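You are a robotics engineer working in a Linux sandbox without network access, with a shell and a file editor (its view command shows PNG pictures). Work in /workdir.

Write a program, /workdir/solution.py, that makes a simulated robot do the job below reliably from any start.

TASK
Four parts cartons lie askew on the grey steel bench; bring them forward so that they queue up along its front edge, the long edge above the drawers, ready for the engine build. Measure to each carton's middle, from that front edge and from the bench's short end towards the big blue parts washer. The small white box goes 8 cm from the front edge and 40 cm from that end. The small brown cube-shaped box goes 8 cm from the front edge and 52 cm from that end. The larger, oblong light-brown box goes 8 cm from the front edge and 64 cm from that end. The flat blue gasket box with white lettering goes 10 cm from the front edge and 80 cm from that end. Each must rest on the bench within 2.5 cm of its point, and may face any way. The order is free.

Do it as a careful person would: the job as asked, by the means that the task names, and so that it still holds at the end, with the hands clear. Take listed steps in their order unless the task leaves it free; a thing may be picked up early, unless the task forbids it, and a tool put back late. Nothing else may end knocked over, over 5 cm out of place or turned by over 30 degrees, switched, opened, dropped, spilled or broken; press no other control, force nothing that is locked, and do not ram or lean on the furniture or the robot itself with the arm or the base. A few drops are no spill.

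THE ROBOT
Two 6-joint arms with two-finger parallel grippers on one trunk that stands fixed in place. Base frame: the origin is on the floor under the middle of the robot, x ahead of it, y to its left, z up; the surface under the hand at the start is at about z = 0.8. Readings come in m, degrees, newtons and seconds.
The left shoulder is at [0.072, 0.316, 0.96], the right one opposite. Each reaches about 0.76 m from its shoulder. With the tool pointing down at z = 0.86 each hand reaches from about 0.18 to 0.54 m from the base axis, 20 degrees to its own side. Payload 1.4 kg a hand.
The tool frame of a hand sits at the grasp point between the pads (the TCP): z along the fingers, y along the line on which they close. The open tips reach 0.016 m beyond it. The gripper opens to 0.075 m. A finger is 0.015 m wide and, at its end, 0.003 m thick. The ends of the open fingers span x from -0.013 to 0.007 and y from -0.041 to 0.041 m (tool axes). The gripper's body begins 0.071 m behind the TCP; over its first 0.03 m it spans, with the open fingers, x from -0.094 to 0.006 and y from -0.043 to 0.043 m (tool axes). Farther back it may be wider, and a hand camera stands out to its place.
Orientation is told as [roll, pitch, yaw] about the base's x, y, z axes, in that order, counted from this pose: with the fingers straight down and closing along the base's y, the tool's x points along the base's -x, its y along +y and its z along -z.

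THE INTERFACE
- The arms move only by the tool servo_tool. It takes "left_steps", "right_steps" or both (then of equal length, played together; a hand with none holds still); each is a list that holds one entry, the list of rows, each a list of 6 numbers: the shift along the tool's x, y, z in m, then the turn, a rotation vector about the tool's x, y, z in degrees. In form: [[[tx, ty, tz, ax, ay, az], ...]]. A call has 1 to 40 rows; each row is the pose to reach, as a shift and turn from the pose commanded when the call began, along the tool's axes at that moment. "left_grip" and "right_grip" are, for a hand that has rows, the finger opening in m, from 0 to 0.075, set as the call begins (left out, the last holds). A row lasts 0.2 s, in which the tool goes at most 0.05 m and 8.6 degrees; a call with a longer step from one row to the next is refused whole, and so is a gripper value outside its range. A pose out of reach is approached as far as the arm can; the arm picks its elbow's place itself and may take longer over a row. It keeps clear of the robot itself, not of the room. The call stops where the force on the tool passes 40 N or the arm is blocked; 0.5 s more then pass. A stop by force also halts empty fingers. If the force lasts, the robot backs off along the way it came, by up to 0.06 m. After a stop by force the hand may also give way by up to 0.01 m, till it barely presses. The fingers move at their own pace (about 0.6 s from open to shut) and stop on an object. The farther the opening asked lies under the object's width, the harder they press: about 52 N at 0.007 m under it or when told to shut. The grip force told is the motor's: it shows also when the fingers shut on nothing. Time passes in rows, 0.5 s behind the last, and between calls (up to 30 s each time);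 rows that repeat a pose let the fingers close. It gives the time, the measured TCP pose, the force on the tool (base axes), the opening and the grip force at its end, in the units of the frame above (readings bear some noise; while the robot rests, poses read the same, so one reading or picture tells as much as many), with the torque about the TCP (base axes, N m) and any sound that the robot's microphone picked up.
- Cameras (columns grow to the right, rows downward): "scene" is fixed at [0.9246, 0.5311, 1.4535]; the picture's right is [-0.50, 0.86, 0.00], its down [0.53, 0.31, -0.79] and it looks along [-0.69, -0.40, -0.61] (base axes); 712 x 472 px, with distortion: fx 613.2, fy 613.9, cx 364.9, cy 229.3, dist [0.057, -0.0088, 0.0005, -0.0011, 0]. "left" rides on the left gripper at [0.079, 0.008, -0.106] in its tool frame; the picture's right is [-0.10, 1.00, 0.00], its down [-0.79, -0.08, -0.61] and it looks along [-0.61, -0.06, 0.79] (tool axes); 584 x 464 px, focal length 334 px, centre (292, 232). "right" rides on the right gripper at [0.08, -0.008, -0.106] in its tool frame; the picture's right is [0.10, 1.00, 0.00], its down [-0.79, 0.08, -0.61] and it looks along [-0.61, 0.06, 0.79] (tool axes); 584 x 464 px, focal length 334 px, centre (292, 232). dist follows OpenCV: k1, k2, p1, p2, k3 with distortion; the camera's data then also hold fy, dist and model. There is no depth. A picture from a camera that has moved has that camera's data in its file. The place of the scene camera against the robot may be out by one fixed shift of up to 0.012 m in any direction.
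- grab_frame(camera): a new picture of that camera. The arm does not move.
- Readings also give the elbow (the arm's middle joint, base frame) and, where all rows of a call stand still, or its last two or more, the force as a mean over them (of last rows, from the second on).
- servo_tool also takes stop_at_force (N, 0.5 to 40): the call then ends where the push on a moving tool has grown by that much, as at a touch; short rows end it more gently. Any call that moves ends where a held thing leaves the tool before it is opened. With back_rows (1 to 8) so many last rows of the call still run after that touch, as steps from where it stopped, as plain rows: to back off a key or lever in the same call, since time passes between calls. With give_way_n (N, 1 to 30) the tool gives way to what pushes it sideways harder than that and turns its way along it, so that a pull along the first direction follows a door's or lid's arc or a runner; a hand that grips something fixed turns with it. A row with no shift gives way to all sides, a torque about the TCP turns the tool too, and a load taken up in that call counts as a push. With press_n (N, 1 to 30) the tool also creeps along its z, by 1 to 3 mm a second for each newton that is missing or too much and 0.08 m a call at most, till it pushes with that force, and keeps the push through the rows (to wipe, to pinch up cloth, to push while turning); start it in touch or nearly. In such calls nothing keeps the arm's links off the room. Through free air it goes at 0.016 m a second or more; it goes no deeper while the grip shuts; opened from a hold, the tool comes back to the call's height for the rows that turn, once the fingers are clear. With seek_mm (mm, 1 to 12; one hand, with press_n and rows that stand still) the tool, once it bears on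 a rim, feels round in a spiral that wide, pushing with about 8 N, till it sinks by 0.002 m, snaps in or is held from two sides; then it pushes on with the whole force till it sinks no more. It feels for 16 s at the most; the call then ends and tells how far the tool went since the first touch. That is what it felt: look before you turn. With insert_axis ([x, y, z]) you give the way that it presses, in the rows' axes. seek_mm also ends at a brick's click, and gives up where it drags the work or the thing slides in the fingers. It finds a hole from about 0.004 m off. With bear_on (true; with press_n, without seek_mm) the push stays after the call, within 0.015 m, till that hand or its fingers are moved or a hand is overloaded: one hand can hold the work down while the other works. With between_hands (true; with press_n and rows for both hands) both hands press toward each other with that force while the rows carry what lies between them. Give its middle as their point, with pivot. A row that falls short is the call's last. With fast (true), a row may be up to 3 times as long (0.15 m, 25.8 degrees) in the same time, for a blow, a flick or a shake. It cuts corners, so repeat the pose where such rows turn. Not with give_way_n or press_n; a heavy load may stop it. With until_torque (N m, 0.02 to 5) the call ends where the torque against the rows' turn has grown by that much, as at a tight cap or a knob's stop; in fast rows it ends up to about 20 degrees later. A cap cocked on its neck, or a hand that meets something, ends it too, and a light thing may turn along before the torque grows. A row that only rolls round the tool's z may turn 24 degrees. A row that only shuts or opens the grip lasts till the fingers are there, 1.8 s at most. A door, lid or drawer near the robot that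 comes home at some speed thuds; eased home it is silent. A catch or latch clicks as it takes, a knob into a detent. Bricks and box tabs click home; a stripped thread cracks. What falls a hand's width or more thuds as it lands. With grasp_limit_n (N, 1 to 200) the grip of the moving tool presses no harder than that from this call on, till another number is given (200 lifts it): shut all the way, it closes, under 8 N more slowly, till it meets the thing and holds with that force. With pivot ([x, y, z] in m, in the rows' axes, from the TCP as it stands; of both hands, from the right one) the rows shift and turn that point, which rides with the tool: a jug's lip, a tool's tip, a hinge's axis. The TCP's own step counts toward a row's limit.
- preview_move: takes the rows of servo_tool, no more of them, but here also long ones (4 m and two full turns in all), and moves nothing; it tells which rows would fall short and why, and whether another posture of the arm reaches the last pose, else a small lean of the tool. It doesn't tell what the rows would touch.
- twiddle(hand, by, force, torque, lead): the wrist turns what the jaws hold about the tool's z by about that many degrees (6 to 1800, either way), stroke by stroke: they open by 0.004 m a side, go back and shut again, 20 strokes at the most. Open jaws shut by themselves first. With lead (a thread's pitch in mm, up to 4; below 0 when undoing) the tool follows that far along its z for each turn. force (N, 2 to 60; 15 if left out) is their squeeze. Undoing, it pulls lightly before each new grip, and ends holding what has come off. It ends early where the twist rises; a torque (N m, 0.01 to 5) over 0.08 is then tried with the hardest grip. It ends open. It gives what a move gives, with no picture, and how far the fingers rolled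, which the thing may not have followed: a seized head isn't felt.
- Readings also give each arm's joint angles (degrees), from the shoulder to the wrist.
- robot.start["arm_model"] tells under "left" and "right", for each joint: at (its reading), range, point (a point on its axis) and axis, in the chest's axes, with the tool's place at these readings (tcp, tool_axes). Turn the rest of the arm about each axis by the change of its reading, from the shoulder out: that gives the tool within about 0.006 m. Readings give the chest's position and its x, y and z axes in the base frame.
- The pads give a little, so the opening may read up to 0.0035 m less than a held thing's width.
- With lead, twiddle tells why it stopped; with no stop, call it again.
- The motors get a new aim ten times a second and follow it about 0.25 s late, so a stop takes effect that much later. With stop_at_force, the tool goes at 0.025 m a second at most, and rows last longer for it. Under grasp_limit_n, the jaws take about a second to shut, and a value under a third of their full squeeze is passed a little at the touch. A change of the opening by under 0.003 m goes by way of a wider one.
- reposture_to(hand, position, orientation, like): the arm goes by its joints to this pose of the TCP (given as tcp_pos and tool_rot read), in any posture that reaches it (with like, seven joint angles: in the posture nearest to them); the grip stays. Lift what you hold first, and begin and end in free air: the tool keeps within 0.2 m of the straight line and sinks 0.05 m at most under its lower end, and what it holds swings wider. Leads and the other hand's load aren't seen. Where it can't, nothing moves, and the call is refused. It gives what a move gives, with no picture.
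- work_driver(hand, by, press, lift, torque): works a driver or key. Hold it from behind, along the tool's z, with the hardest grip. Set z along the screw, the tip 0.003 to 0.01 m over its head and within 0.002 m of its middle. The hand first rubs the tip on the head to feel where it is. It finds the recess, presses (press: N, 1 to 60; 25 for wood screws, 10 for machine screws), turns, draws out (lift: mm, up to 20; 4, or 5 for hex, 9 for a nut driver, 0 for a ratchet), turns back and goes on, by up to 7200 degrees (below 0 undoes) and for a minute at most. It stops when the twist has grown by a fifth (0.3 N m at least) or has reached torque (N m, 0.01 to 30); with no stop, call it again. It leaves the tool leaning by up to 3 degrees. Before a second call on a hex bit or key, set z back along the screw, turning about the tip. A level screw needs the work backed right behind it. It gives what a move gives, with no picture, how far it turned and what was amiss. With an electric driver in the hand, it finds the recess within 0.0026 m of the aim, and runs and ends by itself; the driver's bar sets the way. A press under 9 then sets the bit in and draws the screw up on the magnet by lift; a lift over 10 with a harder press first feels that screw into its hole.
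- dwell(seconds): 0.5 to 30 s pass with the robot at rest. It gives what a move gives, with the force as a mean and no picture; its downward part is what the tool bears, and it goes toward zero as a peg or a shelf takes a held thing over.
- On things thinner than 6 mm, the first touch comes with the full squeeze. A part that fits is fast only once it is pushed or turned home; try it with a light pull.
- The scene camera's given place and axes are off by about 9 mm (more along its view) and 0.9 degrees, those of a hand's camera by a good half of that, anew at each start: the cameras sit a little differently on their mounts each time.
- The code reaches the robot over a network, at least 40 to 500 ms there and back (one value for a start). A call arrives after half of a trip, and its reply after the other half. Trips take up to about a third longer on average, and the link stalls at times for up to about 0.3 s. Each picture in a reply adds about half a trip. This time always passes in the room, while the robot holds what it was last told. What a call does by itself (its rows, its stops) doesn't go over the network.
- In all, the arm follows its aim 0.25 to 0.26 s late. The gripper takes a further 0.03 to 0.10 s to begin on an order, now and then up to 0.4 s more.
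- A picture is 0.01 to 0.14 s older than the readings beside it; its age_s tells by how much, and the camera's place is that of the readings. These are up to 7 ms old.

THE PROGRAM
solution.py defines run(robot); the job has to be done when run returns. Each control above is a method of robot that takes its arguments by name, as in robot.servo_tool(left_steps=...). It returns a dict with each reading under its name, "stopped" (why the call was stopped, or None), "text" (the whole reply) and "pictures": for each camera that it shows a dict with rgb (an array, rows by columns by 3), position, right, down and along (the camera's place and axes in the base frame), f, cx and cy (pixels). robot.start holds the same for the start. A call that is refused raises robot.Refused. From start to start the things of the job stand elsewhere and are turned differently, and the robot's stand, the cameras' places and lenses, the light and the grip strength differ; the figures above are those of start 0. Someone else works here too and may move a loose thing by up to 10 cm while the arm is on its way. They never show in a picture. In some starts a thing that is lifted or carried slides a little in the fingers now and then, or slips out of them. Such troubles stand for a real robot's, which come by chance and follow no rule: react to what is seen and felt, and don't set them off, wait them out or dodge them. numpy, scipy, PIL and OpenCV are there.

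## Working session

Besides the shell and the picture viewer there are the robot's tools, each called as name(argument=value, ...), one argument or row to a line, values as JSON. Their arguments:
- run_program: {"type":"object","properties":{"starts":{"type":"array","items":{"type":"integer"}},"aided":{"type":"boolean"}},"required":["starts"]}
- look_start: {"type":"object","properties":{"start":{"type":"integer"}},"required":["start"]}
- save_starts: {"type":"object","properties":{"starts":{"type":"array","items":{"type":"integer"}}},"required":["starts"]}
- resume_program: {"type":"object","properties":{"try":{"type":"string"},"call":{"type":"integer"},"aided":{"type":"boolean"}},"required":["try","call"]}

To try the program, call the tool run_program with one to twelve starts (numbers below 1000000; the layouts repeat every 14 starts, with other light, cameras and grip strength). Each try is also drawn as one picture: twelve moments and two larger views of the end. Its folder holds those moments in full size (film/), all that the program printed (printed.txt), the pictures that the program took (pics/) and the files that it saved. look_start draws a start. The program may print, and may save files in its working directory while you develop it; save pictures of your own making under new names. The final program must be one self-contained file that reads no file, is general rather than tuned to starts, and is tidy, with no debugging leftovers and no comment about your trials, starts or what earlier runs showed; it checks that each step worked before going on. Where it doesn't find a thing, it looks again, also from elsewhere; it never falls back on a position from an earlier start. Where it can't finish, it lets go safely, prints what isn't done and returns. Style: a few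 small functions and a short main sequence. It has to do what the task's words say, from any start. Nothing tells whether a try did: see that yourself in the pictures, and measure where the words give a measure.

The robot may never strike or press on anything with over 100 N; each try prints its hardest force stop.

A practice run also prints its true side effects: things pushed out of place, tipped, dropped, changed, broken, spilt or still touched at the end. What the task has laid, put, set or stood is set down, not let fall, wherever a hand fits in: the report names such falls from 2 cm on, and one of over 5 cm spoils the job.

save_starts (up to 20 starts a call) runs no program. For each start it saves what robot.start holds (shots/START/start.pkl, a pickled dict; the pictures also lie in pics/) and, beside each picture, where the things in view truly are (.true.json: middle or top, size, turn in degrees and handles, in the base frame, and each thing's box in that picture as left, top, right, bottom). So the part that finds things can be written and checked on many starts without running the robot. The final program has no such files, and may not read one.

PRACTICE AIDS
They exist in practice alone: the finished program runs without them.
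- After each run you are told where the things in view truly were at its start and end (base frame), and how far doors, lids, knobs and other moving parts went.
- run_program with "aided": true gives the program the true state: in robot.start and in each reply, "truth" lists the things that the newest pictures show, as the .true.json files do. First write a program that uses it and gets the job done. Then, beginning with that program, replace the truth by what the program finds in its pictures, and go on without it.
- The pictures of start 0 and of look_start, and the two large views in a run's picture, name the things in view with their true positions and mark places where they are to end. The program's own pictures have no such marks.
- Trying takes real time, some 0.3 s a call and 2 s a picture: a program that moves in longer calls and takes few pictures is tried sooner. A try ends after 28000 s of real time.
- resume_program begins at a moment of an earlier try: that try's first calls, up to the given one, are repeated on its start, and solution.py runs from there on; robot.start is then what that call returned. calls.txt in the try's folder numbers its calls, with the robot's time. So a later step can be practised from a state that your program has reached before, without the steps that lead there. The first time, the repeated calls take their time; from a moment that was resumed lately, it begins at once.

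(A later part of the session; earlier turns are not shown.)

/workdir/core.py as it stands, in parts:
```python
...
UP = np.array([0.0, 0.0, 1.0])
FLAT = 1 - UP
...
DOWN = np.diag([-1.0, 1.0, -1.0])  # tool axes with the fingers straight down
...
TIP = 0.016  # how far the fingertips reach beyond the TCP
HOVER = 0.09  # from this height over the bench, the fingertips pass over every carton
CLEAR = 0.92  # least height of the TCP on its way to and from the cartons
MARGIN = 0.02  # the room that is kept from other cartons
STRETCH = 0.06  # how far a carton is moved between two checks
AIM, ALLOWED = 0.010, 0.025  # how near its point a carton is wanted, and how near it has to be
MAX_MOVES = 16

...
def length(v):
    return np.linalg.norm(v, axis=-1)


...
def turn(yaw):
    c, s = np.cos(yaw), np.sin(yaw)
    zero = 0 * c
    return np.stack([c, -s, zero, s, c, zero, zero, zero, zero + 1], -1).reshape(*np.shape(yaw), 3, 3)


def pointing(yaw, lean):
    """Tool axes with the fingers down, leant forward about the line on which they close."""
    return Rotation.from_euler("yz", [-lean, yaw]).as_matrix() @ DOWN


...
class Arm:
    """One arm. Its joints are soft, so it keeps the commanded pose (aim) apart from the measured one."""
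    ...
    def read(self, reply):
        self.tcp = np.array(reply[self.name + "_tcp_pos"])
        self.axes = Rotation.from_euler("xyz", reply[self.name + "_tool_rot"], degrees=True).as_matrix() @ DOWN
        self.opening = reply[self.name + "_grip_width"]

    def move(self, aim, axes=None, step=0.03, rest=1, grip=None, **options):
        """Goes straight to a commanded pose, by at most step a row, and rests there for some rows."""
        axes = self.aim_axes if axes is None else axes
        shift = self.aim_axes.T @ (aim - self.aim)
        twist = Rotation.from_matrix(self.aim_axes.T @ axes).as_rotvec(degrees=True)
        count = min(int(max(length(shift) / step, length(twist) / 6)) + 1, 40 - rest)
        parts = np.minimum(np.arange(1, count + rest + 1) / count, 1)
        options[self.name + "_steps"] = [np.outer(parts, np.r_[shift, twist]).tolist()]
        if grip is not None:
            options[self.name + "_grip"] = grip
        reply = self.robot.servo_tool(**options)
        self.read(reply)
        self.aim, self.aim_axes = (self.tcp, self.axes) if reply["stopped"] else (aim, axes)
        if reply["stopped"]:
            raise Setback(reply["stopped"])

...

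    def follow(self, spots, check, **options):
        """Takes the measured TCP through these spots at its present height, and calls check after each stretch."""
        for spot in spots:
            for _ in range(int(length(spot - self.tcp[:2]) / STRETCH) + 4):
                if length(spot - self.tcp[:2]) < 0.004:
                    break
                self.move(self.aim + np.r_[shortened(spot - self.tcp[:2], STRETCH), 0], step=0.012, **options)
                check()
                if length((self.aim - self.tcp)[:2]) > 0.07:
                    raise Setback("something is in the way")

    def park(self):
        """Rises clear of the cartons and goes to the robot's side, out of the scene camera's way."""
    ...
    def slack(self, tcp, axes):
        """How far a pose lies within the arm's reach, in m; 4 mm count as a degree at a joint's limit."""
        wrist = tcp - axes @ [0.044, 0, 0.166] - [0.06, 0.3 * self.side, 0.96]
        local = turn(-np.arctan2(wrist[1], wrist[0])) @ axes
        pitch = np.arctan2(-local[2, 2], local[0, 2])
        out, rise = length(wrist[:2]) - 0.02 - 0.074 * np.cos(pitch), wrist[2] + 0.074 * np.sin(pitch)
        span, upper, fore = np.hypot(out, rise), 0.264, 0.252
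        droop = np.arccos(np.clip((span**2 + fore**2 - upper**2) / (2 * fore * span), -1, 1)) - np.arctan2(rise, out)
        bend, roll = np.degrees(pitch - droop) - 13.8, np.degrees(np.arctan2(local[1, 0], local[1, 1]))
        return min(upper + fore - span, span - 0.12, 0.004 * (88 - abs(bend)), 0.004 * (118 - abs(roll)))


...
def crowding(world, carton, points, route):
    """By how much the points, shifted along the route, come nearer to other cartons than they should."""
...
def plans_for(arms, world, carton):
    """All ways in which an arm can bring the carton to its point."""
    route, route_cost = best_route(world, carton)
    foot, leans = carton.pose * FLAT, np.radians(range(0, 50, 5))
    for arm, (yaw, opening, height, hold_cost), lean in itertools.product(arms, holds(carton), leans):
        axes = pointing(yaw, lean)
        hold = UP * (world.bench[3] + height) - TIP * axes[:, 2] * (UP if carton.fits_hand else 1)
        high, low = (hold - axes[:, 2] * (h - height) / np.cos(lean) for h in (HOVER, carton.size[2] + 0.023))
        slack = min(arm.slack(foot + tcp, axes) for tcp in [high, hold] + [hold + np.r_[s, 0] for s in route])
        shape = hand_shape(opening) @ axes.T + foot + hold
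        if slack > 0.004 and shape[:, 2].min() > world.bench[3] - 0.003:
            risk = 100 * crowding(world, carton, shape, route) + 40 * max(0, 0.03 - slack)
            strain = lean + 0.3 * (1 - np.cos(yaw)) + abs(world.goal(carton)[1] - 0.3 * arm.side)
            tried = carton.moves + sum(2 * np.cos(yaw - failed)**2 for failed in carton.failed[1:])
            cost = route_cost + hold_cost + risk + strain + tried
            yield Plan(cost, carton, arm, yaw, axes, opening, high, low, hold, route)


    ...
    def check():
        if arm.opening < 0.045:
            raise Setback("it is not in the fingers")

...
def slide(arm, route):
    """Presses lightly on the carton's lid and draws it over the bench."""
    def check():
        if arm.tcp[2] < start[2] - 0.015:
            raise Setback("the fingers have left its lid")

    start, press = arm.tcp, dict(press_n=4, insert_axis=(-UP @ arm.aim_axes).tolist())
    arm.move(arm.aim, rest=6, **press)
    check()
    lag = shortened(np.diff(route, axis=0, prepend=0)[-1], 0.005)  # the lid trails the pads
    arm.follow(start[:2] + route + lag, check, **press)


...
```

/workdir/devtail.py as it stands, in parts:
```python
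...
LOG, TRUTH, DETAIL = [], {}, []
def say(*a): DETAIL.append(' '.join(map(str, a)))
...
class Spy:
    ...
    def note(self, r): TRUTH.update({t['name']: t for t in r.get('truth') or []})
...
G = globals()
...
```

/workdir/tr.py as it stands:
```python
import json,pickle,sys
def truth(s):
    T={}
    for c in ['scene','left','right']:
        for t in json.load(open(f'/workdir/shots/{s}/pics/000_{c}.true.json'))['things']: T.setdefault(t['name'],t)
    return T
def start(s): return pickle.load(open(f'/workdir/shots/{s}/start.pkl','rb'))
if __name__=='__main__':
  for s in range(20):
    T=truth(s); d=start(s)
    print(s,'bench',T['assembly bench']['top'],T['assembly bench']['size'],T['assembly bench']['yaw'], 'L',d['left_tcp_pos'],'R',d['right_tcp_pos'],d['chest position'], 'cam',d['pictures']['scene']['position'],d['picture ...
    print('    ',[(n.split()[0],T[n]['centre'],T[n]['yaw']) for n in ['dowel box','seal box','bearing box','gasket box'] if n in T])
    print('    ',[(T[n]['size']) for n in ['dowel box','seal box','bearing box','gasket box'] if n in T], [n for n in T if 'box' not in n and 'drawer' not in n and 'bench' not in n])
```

View /workdir/runs/016_start34/film.png

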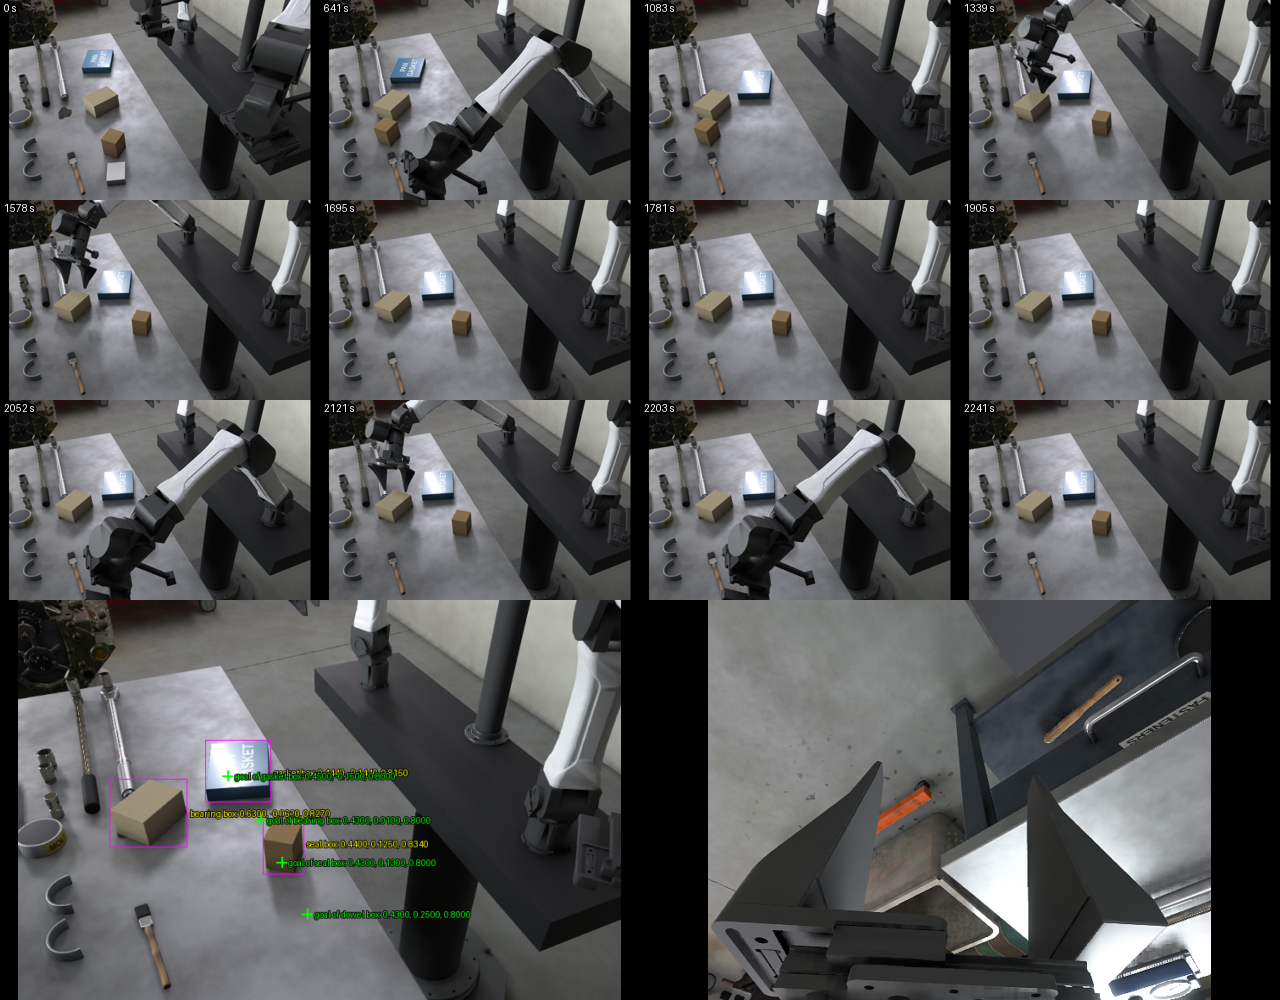

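```bash
cd /workdir && export OMP_NUM_THREADS=1 OPENBLAS_NUM_THREADS=1; cat > drag.py <<'E'
import pickle,sys
from core import *
def show(d,lo=0,n=99,name='bearing box'):
    L=pickle.load(open(d+'/log.pkl','rb')); prev=False; k=0
    for i,(kind,a,r) in enumerate(L):
        if kind!='servo_tool': continue
        p='press_n' in a; h='left' if 'left_steps' in a else 'right'
        t=[x for x in r.get('truth') or [] if x['name']==name]
        tcp=np.array(r[h+'_tcp_pos'])
        if p and t and length(tcp[:2]-t[0]['centre'][:2])<.12 and tcp[2]>.85:
            if not prev: k+=1
            if lo<=k-1<lo+n:
                ax=Rotation.from_euler('xyz',r[h+'_tool_rot'],degrees=True).as_matrix()@DOWN
                tip=tcp+TIP*ax[:,2]
                print('' if prev else f'#{k-1}',i,h[0],'tip',(tip*1000).round().astype(int),'lean %.0f'%np.degrees(np.arccos(-ax[2,2])),'side %.0f'%np.degrees(np.arcsin(ax[2,1])),'F',r[h+'_contact_force'],'box',t[0]['centre'],t[0]['yaw'],t[0].get('tilt'))
            prev=True
        else: prev=False
if __name__=='__main__': show(sys.argv[1],*map(int,sys.argv[2:]))
E
python drag.py runs/016_start34 0 3; echo; python drag.py runs/016_start37 0 1;echo; python drag.py runs/014_start26; python - <<'E'
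from core import *
import tr
class R: start=tr.start(0)
a=Arm(R,'left')
for y in (0,.05,.1,.2):
    out=[]
    for lean in (20,25,30,35,40,45,55):
        best=0
        for yaw in range(-45,1,15):
            ax=pointing(np.radians(yaw),np.radians(lean))
            xs=[x for x in np.arange(.4,.8,.002) if a.slack(np.array([x,y,.855])-TIP*ax[:,2],ax)>.004]
            best=max([best]+xs)
        out.append(round(best*1000))
    print(y,out)
E
```

```text
#0 48 r tip [539 -40 868] lean 47 side 3 F [0.3, 1.6, 7.6] box [0.539, -0.047, 0.827] -70.0 0
 49 r tip [594 -47 869] lean 48 side 4 F [-8.1, -2.3, 5.2] box [0.588, -0.055, 0.827] -59.0 0
 50 r tip [644 -59 869] lean 48 side 4 F [-8.1, -1.7, 4.9] box [0.633, -0.067, 0.827] -48.0 0
#1 547 r tip [640 -61 870] lean 47 side 3 F [5.6, 3.5, 7.1] box [0.638, -0.066, 0.827] -47.0 0
 548 r tip [606 -27 870] lean 50 side 3 F [6.2, 3.9, 5.2] box [0.636, -0.066, 0.827] -48.0 0
#2 581 r tip [638 -60 869] lean 47 side 3 F [1.9, 2.1, 6.5] box [0.637, -0.065, 0.827] -47.0 0
 582 r tip [601 -27 870] lean 50 side 4 F [5.1, 2.4, 4.6] box [0.635, -0.065, 0.827] -48.0 0

#0 47 r tip [578  78 861] lean 50 side 3 F [-0.6, -1.0, 3.7] box [0.563, 0.071, 0.827] -70.0 0
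 48 r tip [611  29 857] lean 52 side 3 F [1.1, 1.4, 3.8] box [0.564, 0.071, 0.827] -70.0 0

#0 92 l tip [540  37 862] lean 27 side -4 F [2.4, -1.6, 6.3] box [0.54, 0.046, 0.827] -70.0 0
 93 l tip [516  51 865] lean 33 side -8 F [0.1, -1.4, 4.0] box [0.521, 0.059, 0.827] -65.0 0
 94 l tip [488  68 866] lean 35 side -9 F [4.9, -4.1, 3.9] box [0.497, 0.075, 0.827] -62.0 0
 95 l tip [485  70 866] lean 36 side -9 F [5.0, -3.9, 5.3] box [0.496, 0.076, 0.827] -62.0 0
 96 l tip [437  63 864] lean 37 side -7 F [4.8, 0.0, 6.9] box [0.452, 0.077, 0.827] -55.0 0
 97 l tip [427  56 863] lean 37 side -6 F [2.9, 2.8, 5.6] box [0.446, 0.074, 0.827] -53.0 0
 98 l tip [424  53 863] lean 36 side -6 F [-0.3, 6.0, 6.1] box [0.445, 0.073, 0.827] -53.0 0
 99 l tip [423  52 862] lean 36 side -5 F [-1.3, 6.2, 6.0] box [0.444, 0.072, 0.827] -52.0 0
 100 l tip [424  52 862] lean 35 side -5 F [-2.3, 7.1, 8.8] box [0.444, 0.072, 0.827] -52.0 0
#1 115 l tip [455  63 857] lean 3 side -3 F [7.9, -4.0, 5.7] box [0.453, 0.069, 0.827] -52.0 0
 116 l tip [444  55 859] lean 6 side -5 F [6.7, 0.7, 4.7] box [0.448, 0.066, 0.827] -50.0 0
 117 l tip [433  50 859] lean 7 side -6 F [6.3, -0.9, 5.8] box [0.439, 0.062, 0.827] -48.0 0
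0 [526, 554, 582, 608, 634, 658, 702]
0.05 [556, 582, 606, 632, 656, 680, 724]
0.1 [578, 602, 628, 652, 676, 698, 740]
0.2 [606, 630, 652, 676, 700, 722, 762]
```

```bash
cd /workdir && cp core.py core_v3.py && python - <<'E'
s=open('core.py').read()
def rep(a,b):
    global s
    assert s.count(a)==1,a
    s=s.replace(a,b)
rep('''STRETCH = 0.06  # how far a carton is moved between two checks
''','''STRETCH = 0.06  # how far a carton is moved between two checks
STEEP = 0.45  # beyond this lean, a hand that pulls on a lid bends so far that its pads may lose the lid
''')
rep('''    def move(self, aim, axes=None, step=0.03, rest=1, grip=None, **options):
        """Goes straight to a commanded pose, by at most step a row, and rests there for some rows."""
''','''    def move(self, aim, axes=None, step=0.03, rest=1, grip=None, press=False, **options):
        """Goes straight to a commanded pose, by at most step a row, and rests there for some rows.

        With press, the hand bears lightly on what is under it all the way."""
''')
rep('''            options[self.name + "_grip"] = grip
''','''            options[self.name + "_grip"] = grip
        if press:
            options.update(press_n=4, insert_axis=(-UP @ self.aim_axes).tolist())
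''')
rep('''    def follow(self, spots, check, **options):''','''    def follow(self, spots, check, press=False):''')
rep('''step=0.012, **options)''','''step=0.012, press=press)''')
rep('''    start, press = arm.tcp, dict(press_n=4, insert_axis=(-UP @ arm.aim_axes).tolist())
    arm.move(arm.aim, rest=6, **press)
    check()
''','''    start, axes = arm.tcp, arm.aim_axes
    arm.move(arm.aim, rest=6, press=True)
    check()
    excess = min(np.arccos(-axes[2, 2]) - STEEP, 0.22)
    if excess > 0:  # turning at the wrist takes up the strain without more lean
        upright = axes @ Rotation.from_euler("y", excess).as_matrix()
        arm.move(arm.aim + (upright - axes) @ [0.044, 0, 0.24] * FLAT, upright, step=0.008, press=True)
''')
rep('''arm.follow(start[:2] + route + lag, check, **press)''','''arm.follow(start[:2] + route + lag, check, press=True)''')
rep('''            risk = 100 * crowding(world, carton, shape, route) + 40 * max(0, 0.03 - slack)
''','''            risk = 100 * crowding(world, carton, shape, route) + 40 * max(0, 0.03 - slack)
            risk += 0 if carton.fits_hand else 30 * max(0, lean - STEEP)**2
''')
s=s.replace("np.arccos(-axes[2, 2]) - STEEP","np.arctan2(length(axes[:2, 2]), -axes[2, 2]) - STEEP")
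open('core.py','w').write(s)
E
cat > devfar.py <<'E'

# ---- dev: push the light-brown box far back (by the truth), then bring it forward
_servo = Spy.servo_tool
def servo(self, **k):
    r = _servo(self, **k); self.note(r); return r
Spy.servo_tool = servo
def shove(robot, arms, target):
    for _ in range(5):
        p = np.array(TRUTH['bearing box']['centre'][:2]); d = target - p
        if length(d) < 0.008: break
        u = d / length(d); arm = arms[0] if target[1] >= 0 else arms[1]
        a = np.radians(TRUTH['bearing box']['yaw']); l = np.abs(u @ turn(a)[:2, :2])
        r = min(.0375 / max(l[0], 1e-3), .05 / max(l[1], 1e-3))
        go = min(length(d), .09)
        far = np.r_[p + u * (go - r), .83]
        ax = next(ax for lean in range(10, 60, 5) for ax in [pointing(-.35 * arm.side, np.radians(lean))] if arm.slack(far - TIP * ax[:, 2], ax) > .02)
        s = np.r_[p - u * (r + .025), .822] - TIP * ax[:, 2]
        arm.move(np.r_[s[:2], .93], ax, grip=0.0); arm.move(s, step=.015)
        for _ in range(14):
            q = np.array(TRUTH['bearing box']['centre'][:2]); rem = go - (q - p) @ u
            if rem < .003: break
            arm.move(arm.aim + np.r_[u * min(rem, .02), 0], step=.01)
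        arm.move(arm.aim - np.r_[u * .04, 0], step=.015); arm.park()
        if (target - np.array(TRUTH['bearing box']['centre'][:2]))[0] < .006: break
_queue = queue_up
def queue_up(robot, arms, world):
    global next_plan
    _queue(robot, arms, world)
    for t in [(0.60, 0.0), (0.63, 0.005), (0.66, 0.05)]:
        say('PHASE', t)
        shove(robot, arms, np.array(t))
        for c in world.cartons: c.moves, c.failed = 0, []
        G['MAX_MOVES'] = 5
        _queue(robot, arms, world)
E
cat core.py devtail.py devfar.py > solution.py; python -c "import solution"; awk 'length>120' core.py
```

```text
(no output)
```

run_program(
  starts=[37,34],
  aided=true,
)

```text
start 37: the program ran to its end; ended at 721 s after 357 calls; force stops 0; side effects: none; picture: runs/017_start37/film.png
truly, at the start (base frame, m): dowel box middle [0.574, 0.346, 0.812], turned -174.0 degrees; assembly bench top [0.71, -0.01, 0.8], turned -90.0 degrees; seal box middle [0.584, 0.227, 0.834], turned -25.0 degrees; bearing box middle [0.562, 0.071, 0.827], turned -70.0 degrees; gasket box middle [0.477, -0.275, 0.815], turned -110.0 degrees
truly, at the end (base frame, m): dowel box middle [0.432, 0.247, 0.812], turned -174.0 degrees; assembly bench top [0.71, -0.01, 0.8], turned -90.0 degrees; seal box middle [0.434, 0.13, 0.834], turned -9.0 degrees; bearing box middle [0.443, 0.011, 0.827], turned 69.0 degrees; gasket box middle [0.452, -0.15, 0.815], turned -110.0 degrees
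truly, parts that move: torque setting grip turns from 0 (shut) to 300 (open) degrees: 200 at the start, 200 to 200 on the way, 200 at the end; fastener drawer slides from 0 (shut) to 360 (open) mm: 0 at the start, 0 to 0 on the way, 0 at the end; gasket drawer slides from 0 (shut) to 360 (open) mm: 0 at the start, 0 to 0 on the way, 0 at the end; number 2 connecting rod turns from -28 (shut) to 28 (open) degrees: 28 at the start, 28 to 28 on the way, 28 at the end; number 1 connecting rod turns from -28 (shut) to 28 (open) degrees: 28 at the start, 28 to 28 on the way, 28 at the end
Done: the blue gasket box was last seen 0.2 cm from its point
Done: the light-brown box was last seen 1.3 cm from its point
Done: the brown cube was last seen 0.4 cm from its point
Done: the white box was last seen 0.2 cm from its point

start 34: the program ran to its end; ended at 654 s after 326 calls; force stops 0; side effects: none; picture: runs/017_start34/film.png
truly, at the start (base frame, m): dowel box middle [0.567, 0.269, 0.812], turned 163.0 degrees; assembly bench top [0.71, -0.01, 0.8], turned -90.0 degrees; seal box middle [0.548, 0.175, 0.834], turned 44.0 degrees; bearing box middle [0.537, -0.048, 0.827], turned -70.0 degrees; gasket box middle [0.481, -0.362, 0.815], turned -110.0 degrees
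truly, at the end (base frame, m): dowel box middle [0.434, 0.248, 0.812], turned 163.0 degrees; assembly bench top [0.71, -0.01, 0.8], turned -90.0 degrees; seal box middle [0.438, 0.132, 0.834], turned 44.0 degrees; bearing box middle [0.444, 0.015, 0.827], turned -58.0 degrees; gasket box middle [0.451, -0.157, 0.815], turned -110.0 degrees
truly, parts that move: gasket drawer slides from 0 (shut) to 360 (open) mm: 0 at the start, 0 to 0 on the way, 0 at the end; torque setting grip turns from 0 (shut) to 300 (open) degrees: 200 at the start, 200 to 200 on the way, 200 at the end; number 2 connecting rod turns from -28 (shut) to 28 (open) degrees: 28 at the start, 28 to 28 on the way, 28 at the end; fastener drawer slides from 0 (shut) to 360 (open) mm: 0 at the start, 0 to 0 on the way, 0 at the end; number 1 connecting rod turns from -28 (shut) to 28 (open) degrees: 28 at the start, 28 to 28 on the way, 28 at the end
Done: the blue gasket box was last seen 0.7 cm from its point
Done: the light-brown box was last seen 1.4 cm from its point
Done: the brown cube was last seen 0.7 cm from its point
Done: the white box was last seen 0.3 cm from its point
```

```bash
cd /workdir && export OMP_NUM_THREADS=1 OPENBLAS_NUM_THREADS=1; cat > brief.sh <<'E'
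grep -v '^    ' $1/detail.txt | grep -v 'reg\|end\|SETBACK' | awk '/^PLAN/{printf "%s ::", $0; next} /hand/{printf " %s", $2; next} /^LOOK/{print " ->", $2,$3,$4,$5; next} {print}' | sed 's/PLAN //; s/ box//; s/cost //; s/route //; s/\[[-0-9,]*\]\///g' | cut -c1-190
E
for s in 37 34; do sh brief.sh runs/017_start$s; done; python drag.py runs/017_start37 | cut -c1-120
```

```text
SURVEY [ 0.3561  0.6444 -0.0048  0.7987] [4, 4, -17, -1, 0, 5]
 -> [27,-125] [132,61] [154,97] [144,96]
blue gasket right 0.34 lean 0.0 yaw -0.0 at [477, -280] [[-25, 124]] :: 0.80 0.78 -> [2,0] [132,61] [154,97] [144,96]
brown cube left 0.85 lean 25.0 yaw -27.0 at [587, 222] [[-154, -98]] :: 0.64 0.73 -> [2,0] [132,61] [10,-5] [144,96]
white left 1.01 lean 20.0 yaw 6.0 at [578, 341] [[-143, -97]] :: 0.67 0.67 -> [2,0] [132,61] [10,-5] [2,-3]
light-brown left 1.14 lean 25.0 yaw -15.0 at [565, 67] [[-131, -63]] :: 0.80 0.80 -> [2,0] [22,-7] [10,-5] [2,-3]
light-brown left 3.54 lean 15.0 yaw -15.0 at [454, 0] [[-21, 4]] :: 0.81 0.81 -> [2,0] [11,-3] [10,-5] [2,-3]
PHASE (0.6, 0.0)
 -> [2,0] [171,-2] [10,-5] [2,-3]
light-brown left 5.07 lean 35.0 yaw -15.0 at [604, 3] [[-171, 1]] :: 0.71 0.68 -> [2,0] [27,-6] [10,-5] [2,-3]
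light-brown right 2.63 lean 15.0 yaw 15.0 at [459, -1] [[-26, 5]] :: 0.76 0.76 -> [2,0] [7,-2] [10,-5] [2,-3]
PHASE (0.63, 0.005)
 -> [2,0] [200,-4] [10,-5] [2,-3]
light-brown right 5.38 lean 40.0 yaw 30.0 at [633, 0] [[-100, 32], [-199, 4]] :: 0.74 0.76 -> [2,0] [26,16] [10,-5] [2,-3]
light-brown left 2.50 lean 15.0 yaw -0.0 at [459, 22] [[-26, -17]] :: 0.75 0.71 -> [2,0] [9,-1] [10,-5] [2,-3]
PHASE (0.66, 0.05)
 -> [2,0] [231,43] [9,18] [2,-3]
brown cube left 0.38 lean 0.0 yaw -10.0 at [442, 144] [[-8, -20]] :: 0.78 0.79 -> [2,0] [231,43] [4,0] [2,-3]
light-brown left 7.14 lean 45.0 yaw -0.0 at [664, 48] [[-231, -44]] :: 0.68 0.70 -> [2,0] [59,10] [4,0] [2,-3]
light-brown left 2.57 lean 20.0 yaw -0.0 at [491, 15] [[-58, -11]] :: 0.75 0.74 -> [2,0] [13,1] [4,0] [2,-3]
SURVEY [0.346  0.6534 0.0046 0.8014] [16, -6, -2, 3, 3, 6]
 -> [31,-212] [107,-58] [118,45] [137,19]
brown cube left 0.81 lean 20.0 yaw -46.0 at [546, 180] [[-118, -46]] :: 0.80 0.79 -> [31,-212] [107,-58] [8,2] [137,19]
white left 0.92 lean 15.0 yaw -15.0 at [565, 274] [[-137, -21]] :: 0.64 0.53 -> [31,-212] [107,-58] [8,2] [4,-2]
light-brown right 0.95 lean 25.0 yaw -0.0 at [535, -44] [[-107, 58]] :: 0.79 0.76 -> [31,-212] [11,-9] [8,2] [4,-2]
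blue gasket right 0.77 lean 0.0 yaw -0.0 at [480, -358] [[-31, 212]] :: 0.80 0.80 -> [1,-7] [11,-9] [8,2] [4,-2]
light-brown left 1.71 lean 0.0 yaw 75.0 at [439, 4] [[-10, 10]] :: 0.65 0.70 -> [1,-7] [7,-6] [8,2] [4,-2]
PHASE (0.6, 0.0)
 -> [1,-7] [171,-19] [8,2] [4,-2]
light-brown right 2.60 lean 35.0 yaw 30.0 at [600, -4] [[-171, 18]] :: 0.74 0.73 -> [1,-7] [27,19] [8,2] [4,-2]
light-brown left 1.71 lean 0.0 yaw 75.0 at [455, 32] [[-26, -18]] :: 0.69 0.67 -> [1,-7] [10,2] [8,2] [4,-2]
PHASE (0.63, 0.005)
 -> [1,-7] [200,-7] [8,2] [4,-2]
light-brown left 3.86 lean 40.0 yaw -15.0 at [629, 8] [[-200, 5]] :: 0.70 0.74 -> [1,-7] [28,-1] [8,2] [4,-2]
light-brown left 1.75 lean 15.0 yaw -0.0 at [456, 12] [[-27, 2]] :: 0.77 0.75 -> [1,-7] [10,3] [8,2] [4,-2]
PHASE (0.66, 0.05)
 -> [1,-7] [231,36] [8,2] [4,-2]
light-brown left 5.35 lean 45.0 yaw -0.0 at [661, 53] [[-232, -39]] :: 0.65 0.70 -> [1,-7] [46,11] [8,2] [4,-2]
light-brown left 1.98 lean 15.0 yaw -15.0 at [474, 24] [[-45, -11]] :: 0.80 0.76 -> [1,-7] [14,5] [8,2] [4,-2]
#0 89 l tip [564  75 854] lean 23 side -0 F [0.5, -0.9, 5.2] box [0.562, 0.071, 0.827] -70.0 0
 90 l tip [539  52 854] lean 29 side 0 F [7.5, -1.6, 4.8] box [0.543, 0.052, 0.827] -71.0 0
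 91 l tip [490  26 854] lean 30 side 0 F [5.9, 0.0, 4.4] box [0.498, 0.027, 0.827] -73.0 0
 92 l tip [437   6 854] lean 32 side -0 F [5.2, -1.4, 5.8] box [0.448, 0.007, 0.827] -67.0 0
 93 l tip [433   6 854] lean 33 side -1 F [5.2, -0.8, 5.4] box [0.446, 0.007, 0.827] -67.0 0
 94 l tip [432   6 854] lean 33 side -1 F [6.7, -1.9, 5.0] box [0.445, 0.007, 0.827] -66.0 0
#1 109 l tip [456   9 856] lean 13 side 0 F [4.5, -5.1, 7.7] box [0.452, 0.003, 0.827] -66.0 0
 110 l tip [453   8 856] lean 18 side -1 F [7.0, -3.8, 5.3] box [0.452, 0.003, 0.827] -66.0 0
 111 l tip [435  13 855] lean 19 side -1 F [5.3, -4.0, 3.9] box [0.441, 0.007, 0.827] -63.0 0
#2 153 l tip [608  12 854] lean 35 side -1 F [-4.3, 1.2, 5.5] box [0.603, 0.008, 0.827] -42.0 0
 154 l tip [606  10 854] lean 34 side -1 F [-0.3, -0.9, 3.1] box [0.603, 0.008, 0.827] -42.0 0
 155 l tip [558  16 853] lean 36 side -1 F [-0.8, 3.2, 2.9] box [0.562, 0.014, 0.827] -34.0 0
 156 l tip [503  11 853] lean 37 side -1 F [5.8, -1.7, 7.1] box [0.513, 0.009, 0.827] -23.0 0
 157 l tip [446   6 854] lean 38 side -2 F [5.1, -1.3, 6.8] box [0.46, 0.006, 0.827] -11.0 0
 158 l tip [433   9 853] lean 38 side -3 F [6.3, -1.3, 6.1] box [0.448, 0.008, 0.827] -8.0 0
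 159 l tip [432   9 853] lean 38 side -3 F [5.2, -3.7, 7.2] box [0.448, 0.008, 0.827] -8.0 0
#3 175 r tip [459   3 858] lean 15 side 1 F [3.9, 4.4, 6.3] box [0.457, 0.004, 0.827] -7.0 0
 176 r tip [455   7 858] lean 20 side 0 F [6.8, 2.3, 5.3] box [0.456, 0.004, 0.827] -7.0 0
 177 r tip [431  12 858] lean 21 side 1 F [5.9, 2.0, 5.5] box [0.437, 0.008, 0.827] -12.0 0
#4 229 r tip [635  10 858] lean 42 side 0 F [-4.8, -1.8, 5.1] box [0.631, 0.006, 0.827] 10.0 0
 230 r tip [618  -1 857] lean 37 side -0 F [12.9, 6.2, 3.3] box [0.623, 0.0, 0.827] 7.0 0
 231 r tip [572  11 857] lean 37 side -0 F [7.0, 1.3, 6.9] box [0.58, 0.01, 0.827] 8.0 0
 232 r tip [530  39 858] lean 37 side -0 F [5.9, 0.7, 7.2] box [0.539, 0.039, 0.827] 9.0 0
 233 r tip [474  38 857] lean 39 side 0 F [4.2, -0.3, 6.0] box [0.488, 0.039, 0.827] 2.0 0
 234 r tip [431  21 857] lean 40 side 2 F [4.9, 1.6, 6.3] box [0.45, 0.022, 0.827] -10.0 0
 235 r tip [427  16 857] lean 40 side 2 F [4.6, 4.2, 5.5] box [0.447, 0.019, 0.827] -11.0 0
 236 r tip [428  15 857] lean 40 side 2 F [3.8, 4.6, 7.2] box [0.446, 0.019, 0.827] -11.0 0
#5 251 l tip [459  32 856] lean 14 side 1 F [3.7, -3.7, 5.8] box [0.456, 0.026, 0.827] -11.0 0
 252 l tip [451  21 856] lean 17 side 1 F [8.3, -2.7, 5.0] box [0.452, 0.02, 0.827] -11.0 0
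 253 l tip [433   7 856] lean 18 side 1 F [5.9, -1.4, 6.7] box [0.439, 0.009, 0.827] -12.0 0
 254 l tip [433   8 856] lean 19 side 0 F [6.4, -1.6, 5.7] box [0.439, 0.009, 0.827] -12.0 0
 255 l tip [433   8 856] lean 20 side -0 F [5.9, -2.8, 4.8] box [0.439, 0.009, 0.827] -12.0 0
#6 327 l tip [680  53 854] lean 48 side -2 F [-0.6, 0.3, 4.3] box [0.661, 0.053, 0.827] 19.0 0
 328 l tip [655  52 854] lean 41 side -2 F [0.4, 1.6, 4.0] box [0.656, 0.054, 0.827] 21.0 0
 329 l tip [606  47 854] lean 42 side -2 F [-0.8, 4.1, 3.2] box [0.614, 0.05, 0.827] 31.0 0
 330 l tip [551  29 854] lean 43 side -3 F [6.6, -0.2, 6.3] box [0.565, 0.036, 0.827] 47.0 0
 331 l tip [492   9 854] lean 43 side -4 F [6.6, -0.9, 7.7] box [0.519, 0.023, 0.827] 55.0 0
 332 l tip [442   0 855] lean 43 side -6 F [6.3, -1.4, 6.6] box [0.49, 0.02, 0.827] 57.0 0
 333 l tip [438   2 855] lean 43 side -7 F [3.7, -2.5, 7.8] box [0.49, 0.02, 0.828] 57.0 0
 334 l tip [439   4 855] lean 43 side -7 F [3.4, -3.0, 8.6] box [0.49, 0.02, 0.827] 57.0 0
 335 l tip [440   5 855] lean 42 side -8 F [3.3, -4.4, 7.7] box [0.49, 0.02, 0.827] 57.0 0
#7 350 l tip [493  26 855] lean 18 side 1 F [4.4, -4.0, 6.7] box [0.489, 0.02, 0.827] 57.0 0
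 351 l tip [462  16 856] lean 24 side 0 F [6.8, -2.6, 3.9] box [0.468, 0.015, 0.827] 63.0 0
 352 l tip [435  10 855] lean 24 side -0 F [4.8, -2.1, 5.9] box [0.443, 0.011, 0.827] 69.0 0
 353 l tip [434  11 855] lean 25 side -1 F [6.0, -2.2, 5.3] box [0.443, 0.011, 0.827] 69.0 0
```

```bash
cd /workdir && python - <<'E'
s=open('core.py').read()
def rep(a,b):
    global s
    assert s.count(a)==1,a
    s=s.replace(a,b)
rep('''HOVER = 0.09 ''','''WRIST = np.array([0.044, 0, 0.166])  # from the wrist's outer bend to the TCP, in tool axes
LINK = 0.074  # between the wrist's two bends
HOVER = 0.09 ''')
rep("tcp - axes @ [0.044, 0, 0.166] - ","tcp - axes @ WRIST - ")
rep("0.02 - 0.074 * np.cos(pitch), wrist[2] + 0.074 * np.sin(pitch)","0.02 - LINK * np.cos(pitch), wrist[2] + LINK * np.sin(pitch)")
rep("(upright - axes) @ [0.044, 0, 0.24] * FLAT","(upright - axes) @ (WRIST + [0, 0, LINK]) * FLAT")
open('core.py','w').write(s)
E
awk 'length>120' core.py; cp core.py solution.py; python -m pyflakes solution.py 2>&1 | head; python -c "import solution"; sed -n '/^# -.* moving a carton/,$p' solution.py
cat > score.py <<'E'
"""paste-free check of true end places: reads runs/*/ report files if there are any"""
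import os,sys
for d in sys.argv[1:]: print(d, os.listdir(d))
E
python score.py runs/017_start34
```

```text
python3.13: No module named pyflakes
# ---------------------------------------------------------------- moving a carton

def carry(arm, route):
    """Grips the carton between the fingers, carries it just clear of the bench and sets it down."""
    def check():
        if arm.opening < 0.045:
            raise Setback("it is not in the fingers")

    start = arm.tcp
    try:
        arm.move(arm.aim, rest=0, grip=0.0, grasp_limit_n=20)
        check()
        arm.move(np.r_[arm.aim[:2], start[2] + 0.023], step=0.008)
        check()
        arm.follow(start[:2] + route, check)
    finally:
        with suppress(Setback):
            check()
            arm.move(np.r_[arm.aim[:2], start[2] - 0.012], step=0.006)
        arm.move(arm.aim, rest=2, grip=OPEN)


def slide(arm, route):
    """Presses lightly on the carton's lid and draws it over the bench."""
    def check():
        if arm.tcp[2] < start[2] - 0.015:
            raise Setback("the fingers have left its lid")

    start, axes = arm.tcp, arm.aim_axes
    arm.move(arm.aim, rest=6, press=True)
    check()
    excess = min(np.arctan2(length(axes[:2, 2]), -axes[2, 2]) - STEEP, 0.22)
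    if excess > 0:  # turning at the wrist takes up the strain without more lean
        upright = axes @ Rotation.from_euler("y", excess).as_matrix()
        arm.move(arm.aim + (upright - axes) @ (WRIST + [0, 0, LINK]) * FLAT, upright, step=0.008, press=True)
    lag = shortened(np.diff(route, axis=0, prepend=0)[-1], 0.005)  # the lid trails the pads
    arm.follow(start[:2] + route + lag, check, press=True)


def bring(robot, world, plan):
    """Comes down on the carton, with two close looks on the way, and moves it along its route."""
    arm, carton = plan.arm, plan.carton
    foot, axes = carton.pose * FLAT, plan.axes
    arm.move(foot + plan.high + UP * 0.025, axes, rest=0)
    for hover in (plan.high, plan.low):
        arm.move(foot + hover, axes, step=0.01, rest=3)
        shift, twist = close_look(robot, arm, world, carton)
        foot, axes = carton.pose * FLAT - shift, twist.T @ plan.axes
    arm.move(arm.aim + (foot + plan.low - arm.tcp) * FLAT, axes, step=0.01, rest=2, grip=plan.opening)
    if not arm.descend(foot + plan.hold) and carton.fits_hand:
        raise Setback("the fingers do not get down beside it")
    (carry if carton.fits_hand else slide)(arm, plan.route)


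# ---------------------------------------------------------------- the job

def queue_up(robot, arms, world):
    """Looks, moves a carton and looks again, till all are at their points."""
    insist(look, robot, arms, world)
    for _ in range(MAX_MOVES):
        plan = next_plan(arms, world)
        if plan is None:
            return
        plan.carton.moves += 1
        try:
            bring(robot, world, plan)
            plan.carton.failed.clear()
        except Setback as trouble:
            plan.carton.failed.append(plan.yaw)
            print(f"While moving the {plan.carton.name}: {trouble}")
        plan.arm.park()
        insist(look, robot, arms, world)


def report(world):
    for carton in world.cartons:
        if carton.pose is None or world.scene_error is None:
            print(f"Not done: the {carton.name} or its point is not found")
        else:
            off = world.off_by(carton)
            verdict = "Done" if off < ALLOWED else "Not done"
            print(f"{verdict}: the {carton.name} was last seen {100 * off:.1f} cm from its point")


def run(robot):
    arms, world = [Arm(robot, name) for name in SIDE], World()
    try:
        for arm in arms:
            arm.park()
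        if insist(survey, robot, arms, world):
            queue_up(robot, arms, world)
    except (Setback, robot.Refused) as trouble:
        print("Stopped:", trouble)
        for arm in arms:
            with suppress(Setback, robot.Refused):
                arm.park()
    report(world)
runs/017_start34 ['film', 'calls.txt', 'solution.py', 'detail.txt', 'printed.txt', 'pics', 'log.pkl', 'film.png']
```

run_program(
  starts=[1400,1401,1402,1403,1404,1405,1406],
)

```text
start 1400: the program ran to its end; ended at 224 s after 108 calls; force stops 0; side effects: none; picture: runs/018_start1400/film.png
truly, at the start (base frame, m): dowel box middle [0.459, 0.385, 0.812], turned 130.0 degrees; assembly bench top [0.61, 0.09, 0.8], turned -90.0 degrees; seal box middle [0.49, 0.274, 0.834], turned 130.0 degrees; bearing box middle [0.484, 0.097, 0.827], turned -70.0 degrees; gasket box middle [0.39, -0.182, 0.815], turned -110.0 degrees; torque setting grip middle [0.557, -0.099, 0.815], turned to 200.0 degrees (shut 0.0, open 300.0); fastener drawer middle [0.441, -0.195, 0.682], slid to 0.0 (shut 0.0, open 0.36); sponge middle [0.57, 0.61, 0.816]; gasket drawer middle [0.441, 0.375, 0.682], slid to 0.0 (shut 0.0, open 0.36)
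truly, at the end (base frame, m): dowel box middle [0.334, 0.35, 0.812], turned 131.0 degrees; assembly bench top [0.61, 0.09, 0.8], turned -90.0 degrees; seal box middle [0.334, 0.228, 0.834], turned 131.0 degrees; bearing box middle [0.342, 0.111, 0.827], turned -52.0 degrees; gasket box middle [0.352, -0.049, 0.815], turned -109.0 degrees
truly, parts that move: torque setting grip turns from 0 (shut) to 300 (open) degrees: 200 at the start, 200 to 200 on the way, 200 at the end; fastener drawer slides from 0 (shut) to 360 (open) mm: 0 at the start, 0 to 0 on the way, 0 at the end; gasket drawer slides from 0 (shut) to 360 (open) mm: 0 at the start, 0 to 0 on the way, 0 at the end; number 2 connecting rod turns from -28 (shut) to 28 (open) degrees: 28 at the start, 28 to 28 on the way, 28 at the end; number 1 connecting rod turns from -28 (shut) to 28 (open) degrees: 28 at the start, 28 to 28 on the way, 28 at the end
While moving the blue gasket box: it is not where it was seen
Done: the blue gasket box was last seen 0.1 cm from its point
Done: the light-brown box was last seen 1.1 cm from its point
Done: the brown cube was last seen 0.2 cm from its point
Done: the white box was last seen 0.2 cm from its point

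start 1401: the program ran to its end; ended at 217 s after 114 calls; force stops 0; side effects: none; picture: runs/018_start1401/film.png
truly, at the start (base frame, m): dowel box middle [0.511, 0.245, 0.812], turned 91.0 degrees; assembly bench top [0.66, -0.01, 0.8], turned -90.0 degrees; seal box middle [0.503, 0.151, 0.834], turned -2.0 degrees; bearing box middle [0.522, -0.056, 0.827], turned -70.0 degrees; gasket box middle [0.436, -0.373, 0.815], turned -110.0 degrees; torque setting grip middle [0.607, -0.199, 0.815], turned to 200.0 degrees (shut 0.0, open 300.0); sponge middle [0.62, 0.51, 0.816]
truly, at the end (base frame, m): dowel box middle [0.383, 0.251, 0.812], turned 92.0 degrees; assembly bench top [0.66, -0.01, 0.8], turned -90.0 degrees; seal box middle [0.389, 0.131, 0.834], turned -1.0 degrees; bearing box middle [0.385, 0.01, 0.827], turned -66.0 degrees; gasket box middle [0.401, -0.154, 0.815], turned -109.0 degrees
truly, parts that move: torque setting grip turns from 0 (shut) to 300 (open) degrees: 200 at the start, 200 to 200 on the way, 200 at the end; gasket drawer slides from 0 (shut) to 360 (open) mm: 0 at the start, 0 to 0 on the way, 0 at the end; number 2 connecting rod turns from -28 (shut) to 28 (open) degrees: 28 at the start, 28 to 28 on the way, 28 at the end; fastener drawer slides from 0 (shut) to 360 (open) mm: 0 at the start, 0 to 0 on the way, 0 at the end
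Done: the blue gasket box was last seen 0.4 cm from its point
Done: the light-brown box was last seen 0.4 cm from its point
Done: the brown cube was last seen 0.7 cm from its point
Done: the white box was last seen 0.3 cm from its point

start 1402: the program ran to its end; ended at 459 s after 209 calls; force stops 0; side effects: none; picture: runs/018_start1402/film.png
truly, at the start (base frame, m): dowel box middle [0.534, 0.444, 0.812], turned -129.0 degrees; assembly bench top [0.66, 0.04, 0.8], turned -90.0 degrees; seal box middle [0.515, 0.218, 0.834], turned 133.0 degrees; bearing box middle [0.505, 0.088, 0.827], turned -70.0 degrees; gasket box middle [0.415, -0.381, 0.815], turned -110.0 degrees; torque setting grip middle [0.607, -0.149, 0.815], turned to 200.0 degrees (shut 0.0, open 300.0); fastener drawer middle [0.491, -0.245, 0.682], slid to 0.0 (shut 0.0, open 0.36)
truly, at the end (base frame, m): dowel box middle [0.384, 0.302, 0.812], turned -130.0 degrees; assembly bench top [0.66, 0.04, 0.8], turned -90.0 degrees; seal box middle [0.386, 0.182, 0.834], turned 133.0 degrees; bearing box middle [0.386, 0.062, 0.827], turned -58.0 degrees; gasket box middle [0.397, -0.106, 0.815], turned -109.0 degrees
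truly, parts that move: torque setting grip turns from 0 (shut) to 300 (open) degrees: 200 at the start, 200 to 200 on the way, 200 at the end; fastener drawer slides from 0 (shut) to 360 (open) mm: 0 at the start, 0 to 0 on the way, 0 at the end; gasket drawer slides from 0 (shut) to 360 (open) mm: 0 at the start, 0 to 0 on the way, 0 at the end; tester reset button slides from 0 (shut) to 4 (open) mm: -0 at the start, -0 to -0 on the way, -0 at the end; number 2 connecting rod turns from -28 (shut) to 28 (open) degrees: 28 at the start, 28 to 28 on the way, 28 at the end
While moving the blue gasket box: it is not where it was seen
Done: the blue gasket box was last seen 0.9 cm from its point
Done: the light-brown box was last seen 0.5 cm from its point
Done: the brown cube was last seen 0.5 cm from its point
Done: the white box was last seen 0.3 cm from its point

start 1403: the program ran to its end; ended at 417 s after 185 calls; force stops 0; side effects: none; picture: runs/018_start1403/film.png
truly, at the start (base frame, m): dowel box middle [0.539, 0.431, 0.812], turned -161.0 degrees; assembly bench top [0.66, 0.09, 0.8], turned -90.0 degrees; seal box middle [0.533, 0.338, 0.834], turned 8.0 degrees; bearing box middle [0.544, 0.158, 0.827], turned -70.0 degrees; gasket box middle [0.438, -0.161, 0.815], turned -110.0 degrees; torque setting grip middle [0.607, -0.099, 0.815], turned to 200.0 degrees (shut 0.0, open 300.0); fastener drawer middle [0.491, -0.195, 0.682], slid to 0.0 (shut 0.0, open 0.36)
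truly, at the end (base frame, m): dowel box middle [0.38, 0.351, 0.812], turned -156.0 degrees; assembly bench top [0.66, 0.09, 0.8], turned -90.0 degrees; seal box middle [0.384, 0.228, 0.834], turned 8.0 degrees; bearing box middle [0.385, 0.109, 0.827], turned -53.0 degrees; gasket box middle [0.403, -0.05, 0.815], turned -110.0 degrees
truly, parts that move: torque setting grip turns from 0 (shut) to 300 (open) degrees: 200 at the start, 200 to 200 on the way, 200 at the end; fastener drawer slides from 0 (shut) to 360 (open) mm: 0 at the start, 0 to 0 on the way, 0 at the end; gasket drawer slides from 0 (shut) to 360 (open) mm: 0 at the start, 0 to 0 on the way, 0 at the end; number 2 connecting rod turns from -28 (shut) to 28 (open) degrees: 28 at the start, 28 to 28 on the way, 28 at the end; number 1 connecting rod turns from -28 (shut) to 28 (open) degrees: 28 at the start, 28 to 28 on the way, 28 at the end
While moving the white box: it is not where it was seen
While moving the white box: stopped in row 5 (left hand): the held thing left the tool; the commanded pose is now the measured one
Done: the blue gasket box was last seen 0.2 cm from its point
Done: the light-brown box was last seen 0.4 cm from its point
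Done: the brown cube was last seen 0.3 cm from its point
Done: the white box was last seen 0.1 cm from its point

start 1404: the program ran to its end; ended at 262 s after 120 calls; force stops 0; side effects: none; picture: runs/018_start1404/film.png
truly, at the start (base frame, m): dowel box middle [0.515, 0.325, 0.812], turned 133.0 degrees; assembly bench top [0.66, -0.01, 0.8], turned -90.0 degrees; seal box middle [0.505, 0.107, 0.834], turned 84.0 degrees; bearing box middle [0.529, -0.024, 0.827], turned -70.0 degrees; gasket box middle [0.428, -0.361, 0.815], turned -110.0 degrees; sponge middle [0.62, 0.51, 0.816]; torque setting grip middle [0.607, -0.199, 0.815], turned to 200.0 degrees (shut 0.0, open 300.0)
truly, at the end (base frame, m): dowel box middle [0.383, 0.25, 0.812], turned 132.0 degrees; assembly bench top [0.66, -0.01, 0.8], turned -90.0 degrees; seal box middle [0.381, 0.133, 0.834], turned 83.0 degrees; bearing box middle [0.387, 0.011, 0.827], turned -66.0 degrees; gasket box middle [0.401, -0.141, 0.815], turned -110.0 degrees
truly, parts that move: torque setting grip turns from 0 (shut) to 300 (open) degrees: 200 at the start, 200 to 200 on the way, 200 at the end; fastener drawer slides from 0 (shut) to 360 (open) mm: 0 at the start, 0 to 0 on the way, 0 at the end; tester reset button slides from 0 (shut) to 4 (open) mm: -0 at the start, -0 to -0 on the way, -0 at the end; gasket drawer slides from 0 (shut) to 360 (open) mm: 0 at the start, 0 to 0 on the way, 0 at the end; number 2 connecting rod turns from -28 (shut) to 28 (open) degrees: 28 at the start, 28 to 28 on the way, 28 at the end; number 1 connecting rod turns from -28 (shut) to 28 (open) degrees: 28 at the start, 28 to 28 on the way, 28 at the end
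Done: the blue gasket box was last seen 0.7 cm from its point
Done: the light-brown box was last seen 0.5 cm from its point
Done: the brown cube was last seen 0.1 cm from its point
Done: the white box was last seen 0.2 cm from its point

start 1405: the program ran to its end; ended at 192 s after 99 calls; force stops 0; side effects: none; picture: runs/018_start1405/film.png
truly, at the start (base frame, m): dowel box middle [0.454, 0.261, 0.812], turned 46.0 degrees; assembly bench top [0.61, -0.01, 0.8], turned -90.0 degrees; seal box middle [0.477, 0.16, 0.834], turned 74.0 degrees; bearing box middle [0.455, 0.063, 0.827], turned -70.0 degrees; gasket box middle [0.372, -0.393, 0.815], turned -110.0 degrees; torque setting grip middle [0.557, -0.199, 0.815], turned to 200.0 degrees (shut 0.0, open 300.0); sponge middle [0.57, 0.51, 0.816]; fastener drawer middle [0.441, -0.295, 0.682], slid to 0.0 (shut 0.0, open 0.36); gasket drawer middle [0.441, 0.275, 0.682], slid to 0.0 (shut 0.0, open 0.36)
truly, at the end (base frame, m): dowel box middle [0.335, 0.248, 0.812], turned 46.0 degrees; assembly bench top [0.61, -0.01, 0.8], turned -90.0 degrees; seal box middle [0.336, 0.131, 0.834], turned 75.0 degrees; bearing box middle [0.34, 0.008, 0.827], turned -59.0 degrees; gasket box middle [0.355, -0.143, 0.815], turned -110.0 degrees
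truly, parts that move: torque setting grip turns from 0 (shut) to 300 (open) degrees: 200 at the start, 200 to 200 on the way, 200 at the end; fastener drawer slides from 0 (shut) to 360 (open) mm: 0 at the start, 0 to 0 on the way, 0 at the end; gasket drawer slides from 0 (shut) to 360 (open) mm: 0 at the start, 0 to 0 on the way, 0 at the end; tester reset button slides from 0 (shut) to 4 (open) mm: -0 at the start, -0 to -0 on the way, -0 at the end; number 2 connecting rod turns from -28 (shut) to 28 (open) degrees: 28 at the start, 28 to 28 on the way, 28 at the end
Done: the blue gasket box was last seen 0.8 cm from its point
Done: the light-brown box was last seen 0.9 cm from its point
Done: the brown cube was last seen 0.5 cm from its point
Done: the white box was last seen 0.5 cm from its point

start 1406: the program ran to its end; ended at 264 s after 117 calls; force stops 0; side effects: none; picture: runs/018_start1406/film.png
truly, at the start (base frame, m): dowel box middle [0.567, 0.269, 0.812], turned 163.0 degrees; assembly bench top [0.71, -0.01, 0.8], turned -90.0 degrees; seal box middle [0.548, 0.175, 0.834], turned 44.0 degrees; bearing box middle [0.537, -0.048, 0.827], turned -70.0 degrees; gasket box middle [0.481, -0.362, 0.815], turned -110.0 degrees
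truly, at the end (base frame, m): dowel box middle [0.433, 0.251, 0.812], turned 163.0 degrees; assembly bench top [0.71, -0.01, 0.8], turned -90.0 degrees; seal box middle [0.434, 0.129, 0.834], turned 44.0 degrees; bearing box middle [0.44, 0.004, 0.827], turned -84.0 degrees; gasket box middle [0.453, -0.157, 0.815], turned -109.0 degrees
truly, parts that move: gasket drawer slides from 0 (shut) to 360 (open) mm: 0 at the start, 0 to 0 on the way, 0 at the end; torque setting grip turns from 0 (shut) to 300 (open) degrees: 200 at the start, 200 to 200 on the way, 200 at the end; number 2 connecting rod turns from -28 (shut) to 28 (open) degrees: 28 at the start, 28 to 28 on the way, 28 at the end; fastener drawer slides from 0 (shut) to 360 (open) mm: 0 at the start, 0 to 0 on the way, 0 at the end; tester reset button slides from 0 (shut) to 4 (open) mm: -0 at the start, -0 to -0 on the way, -0 at the end
Done: the blue gasket box was last seen 0.7 cm from its point
Done: the light-brown box was last seen 1.1 cm from its point
Done: the brown cube was last seen 0.3 cm from its point
Done: the white box was last seen 0.2 cm from its point
```

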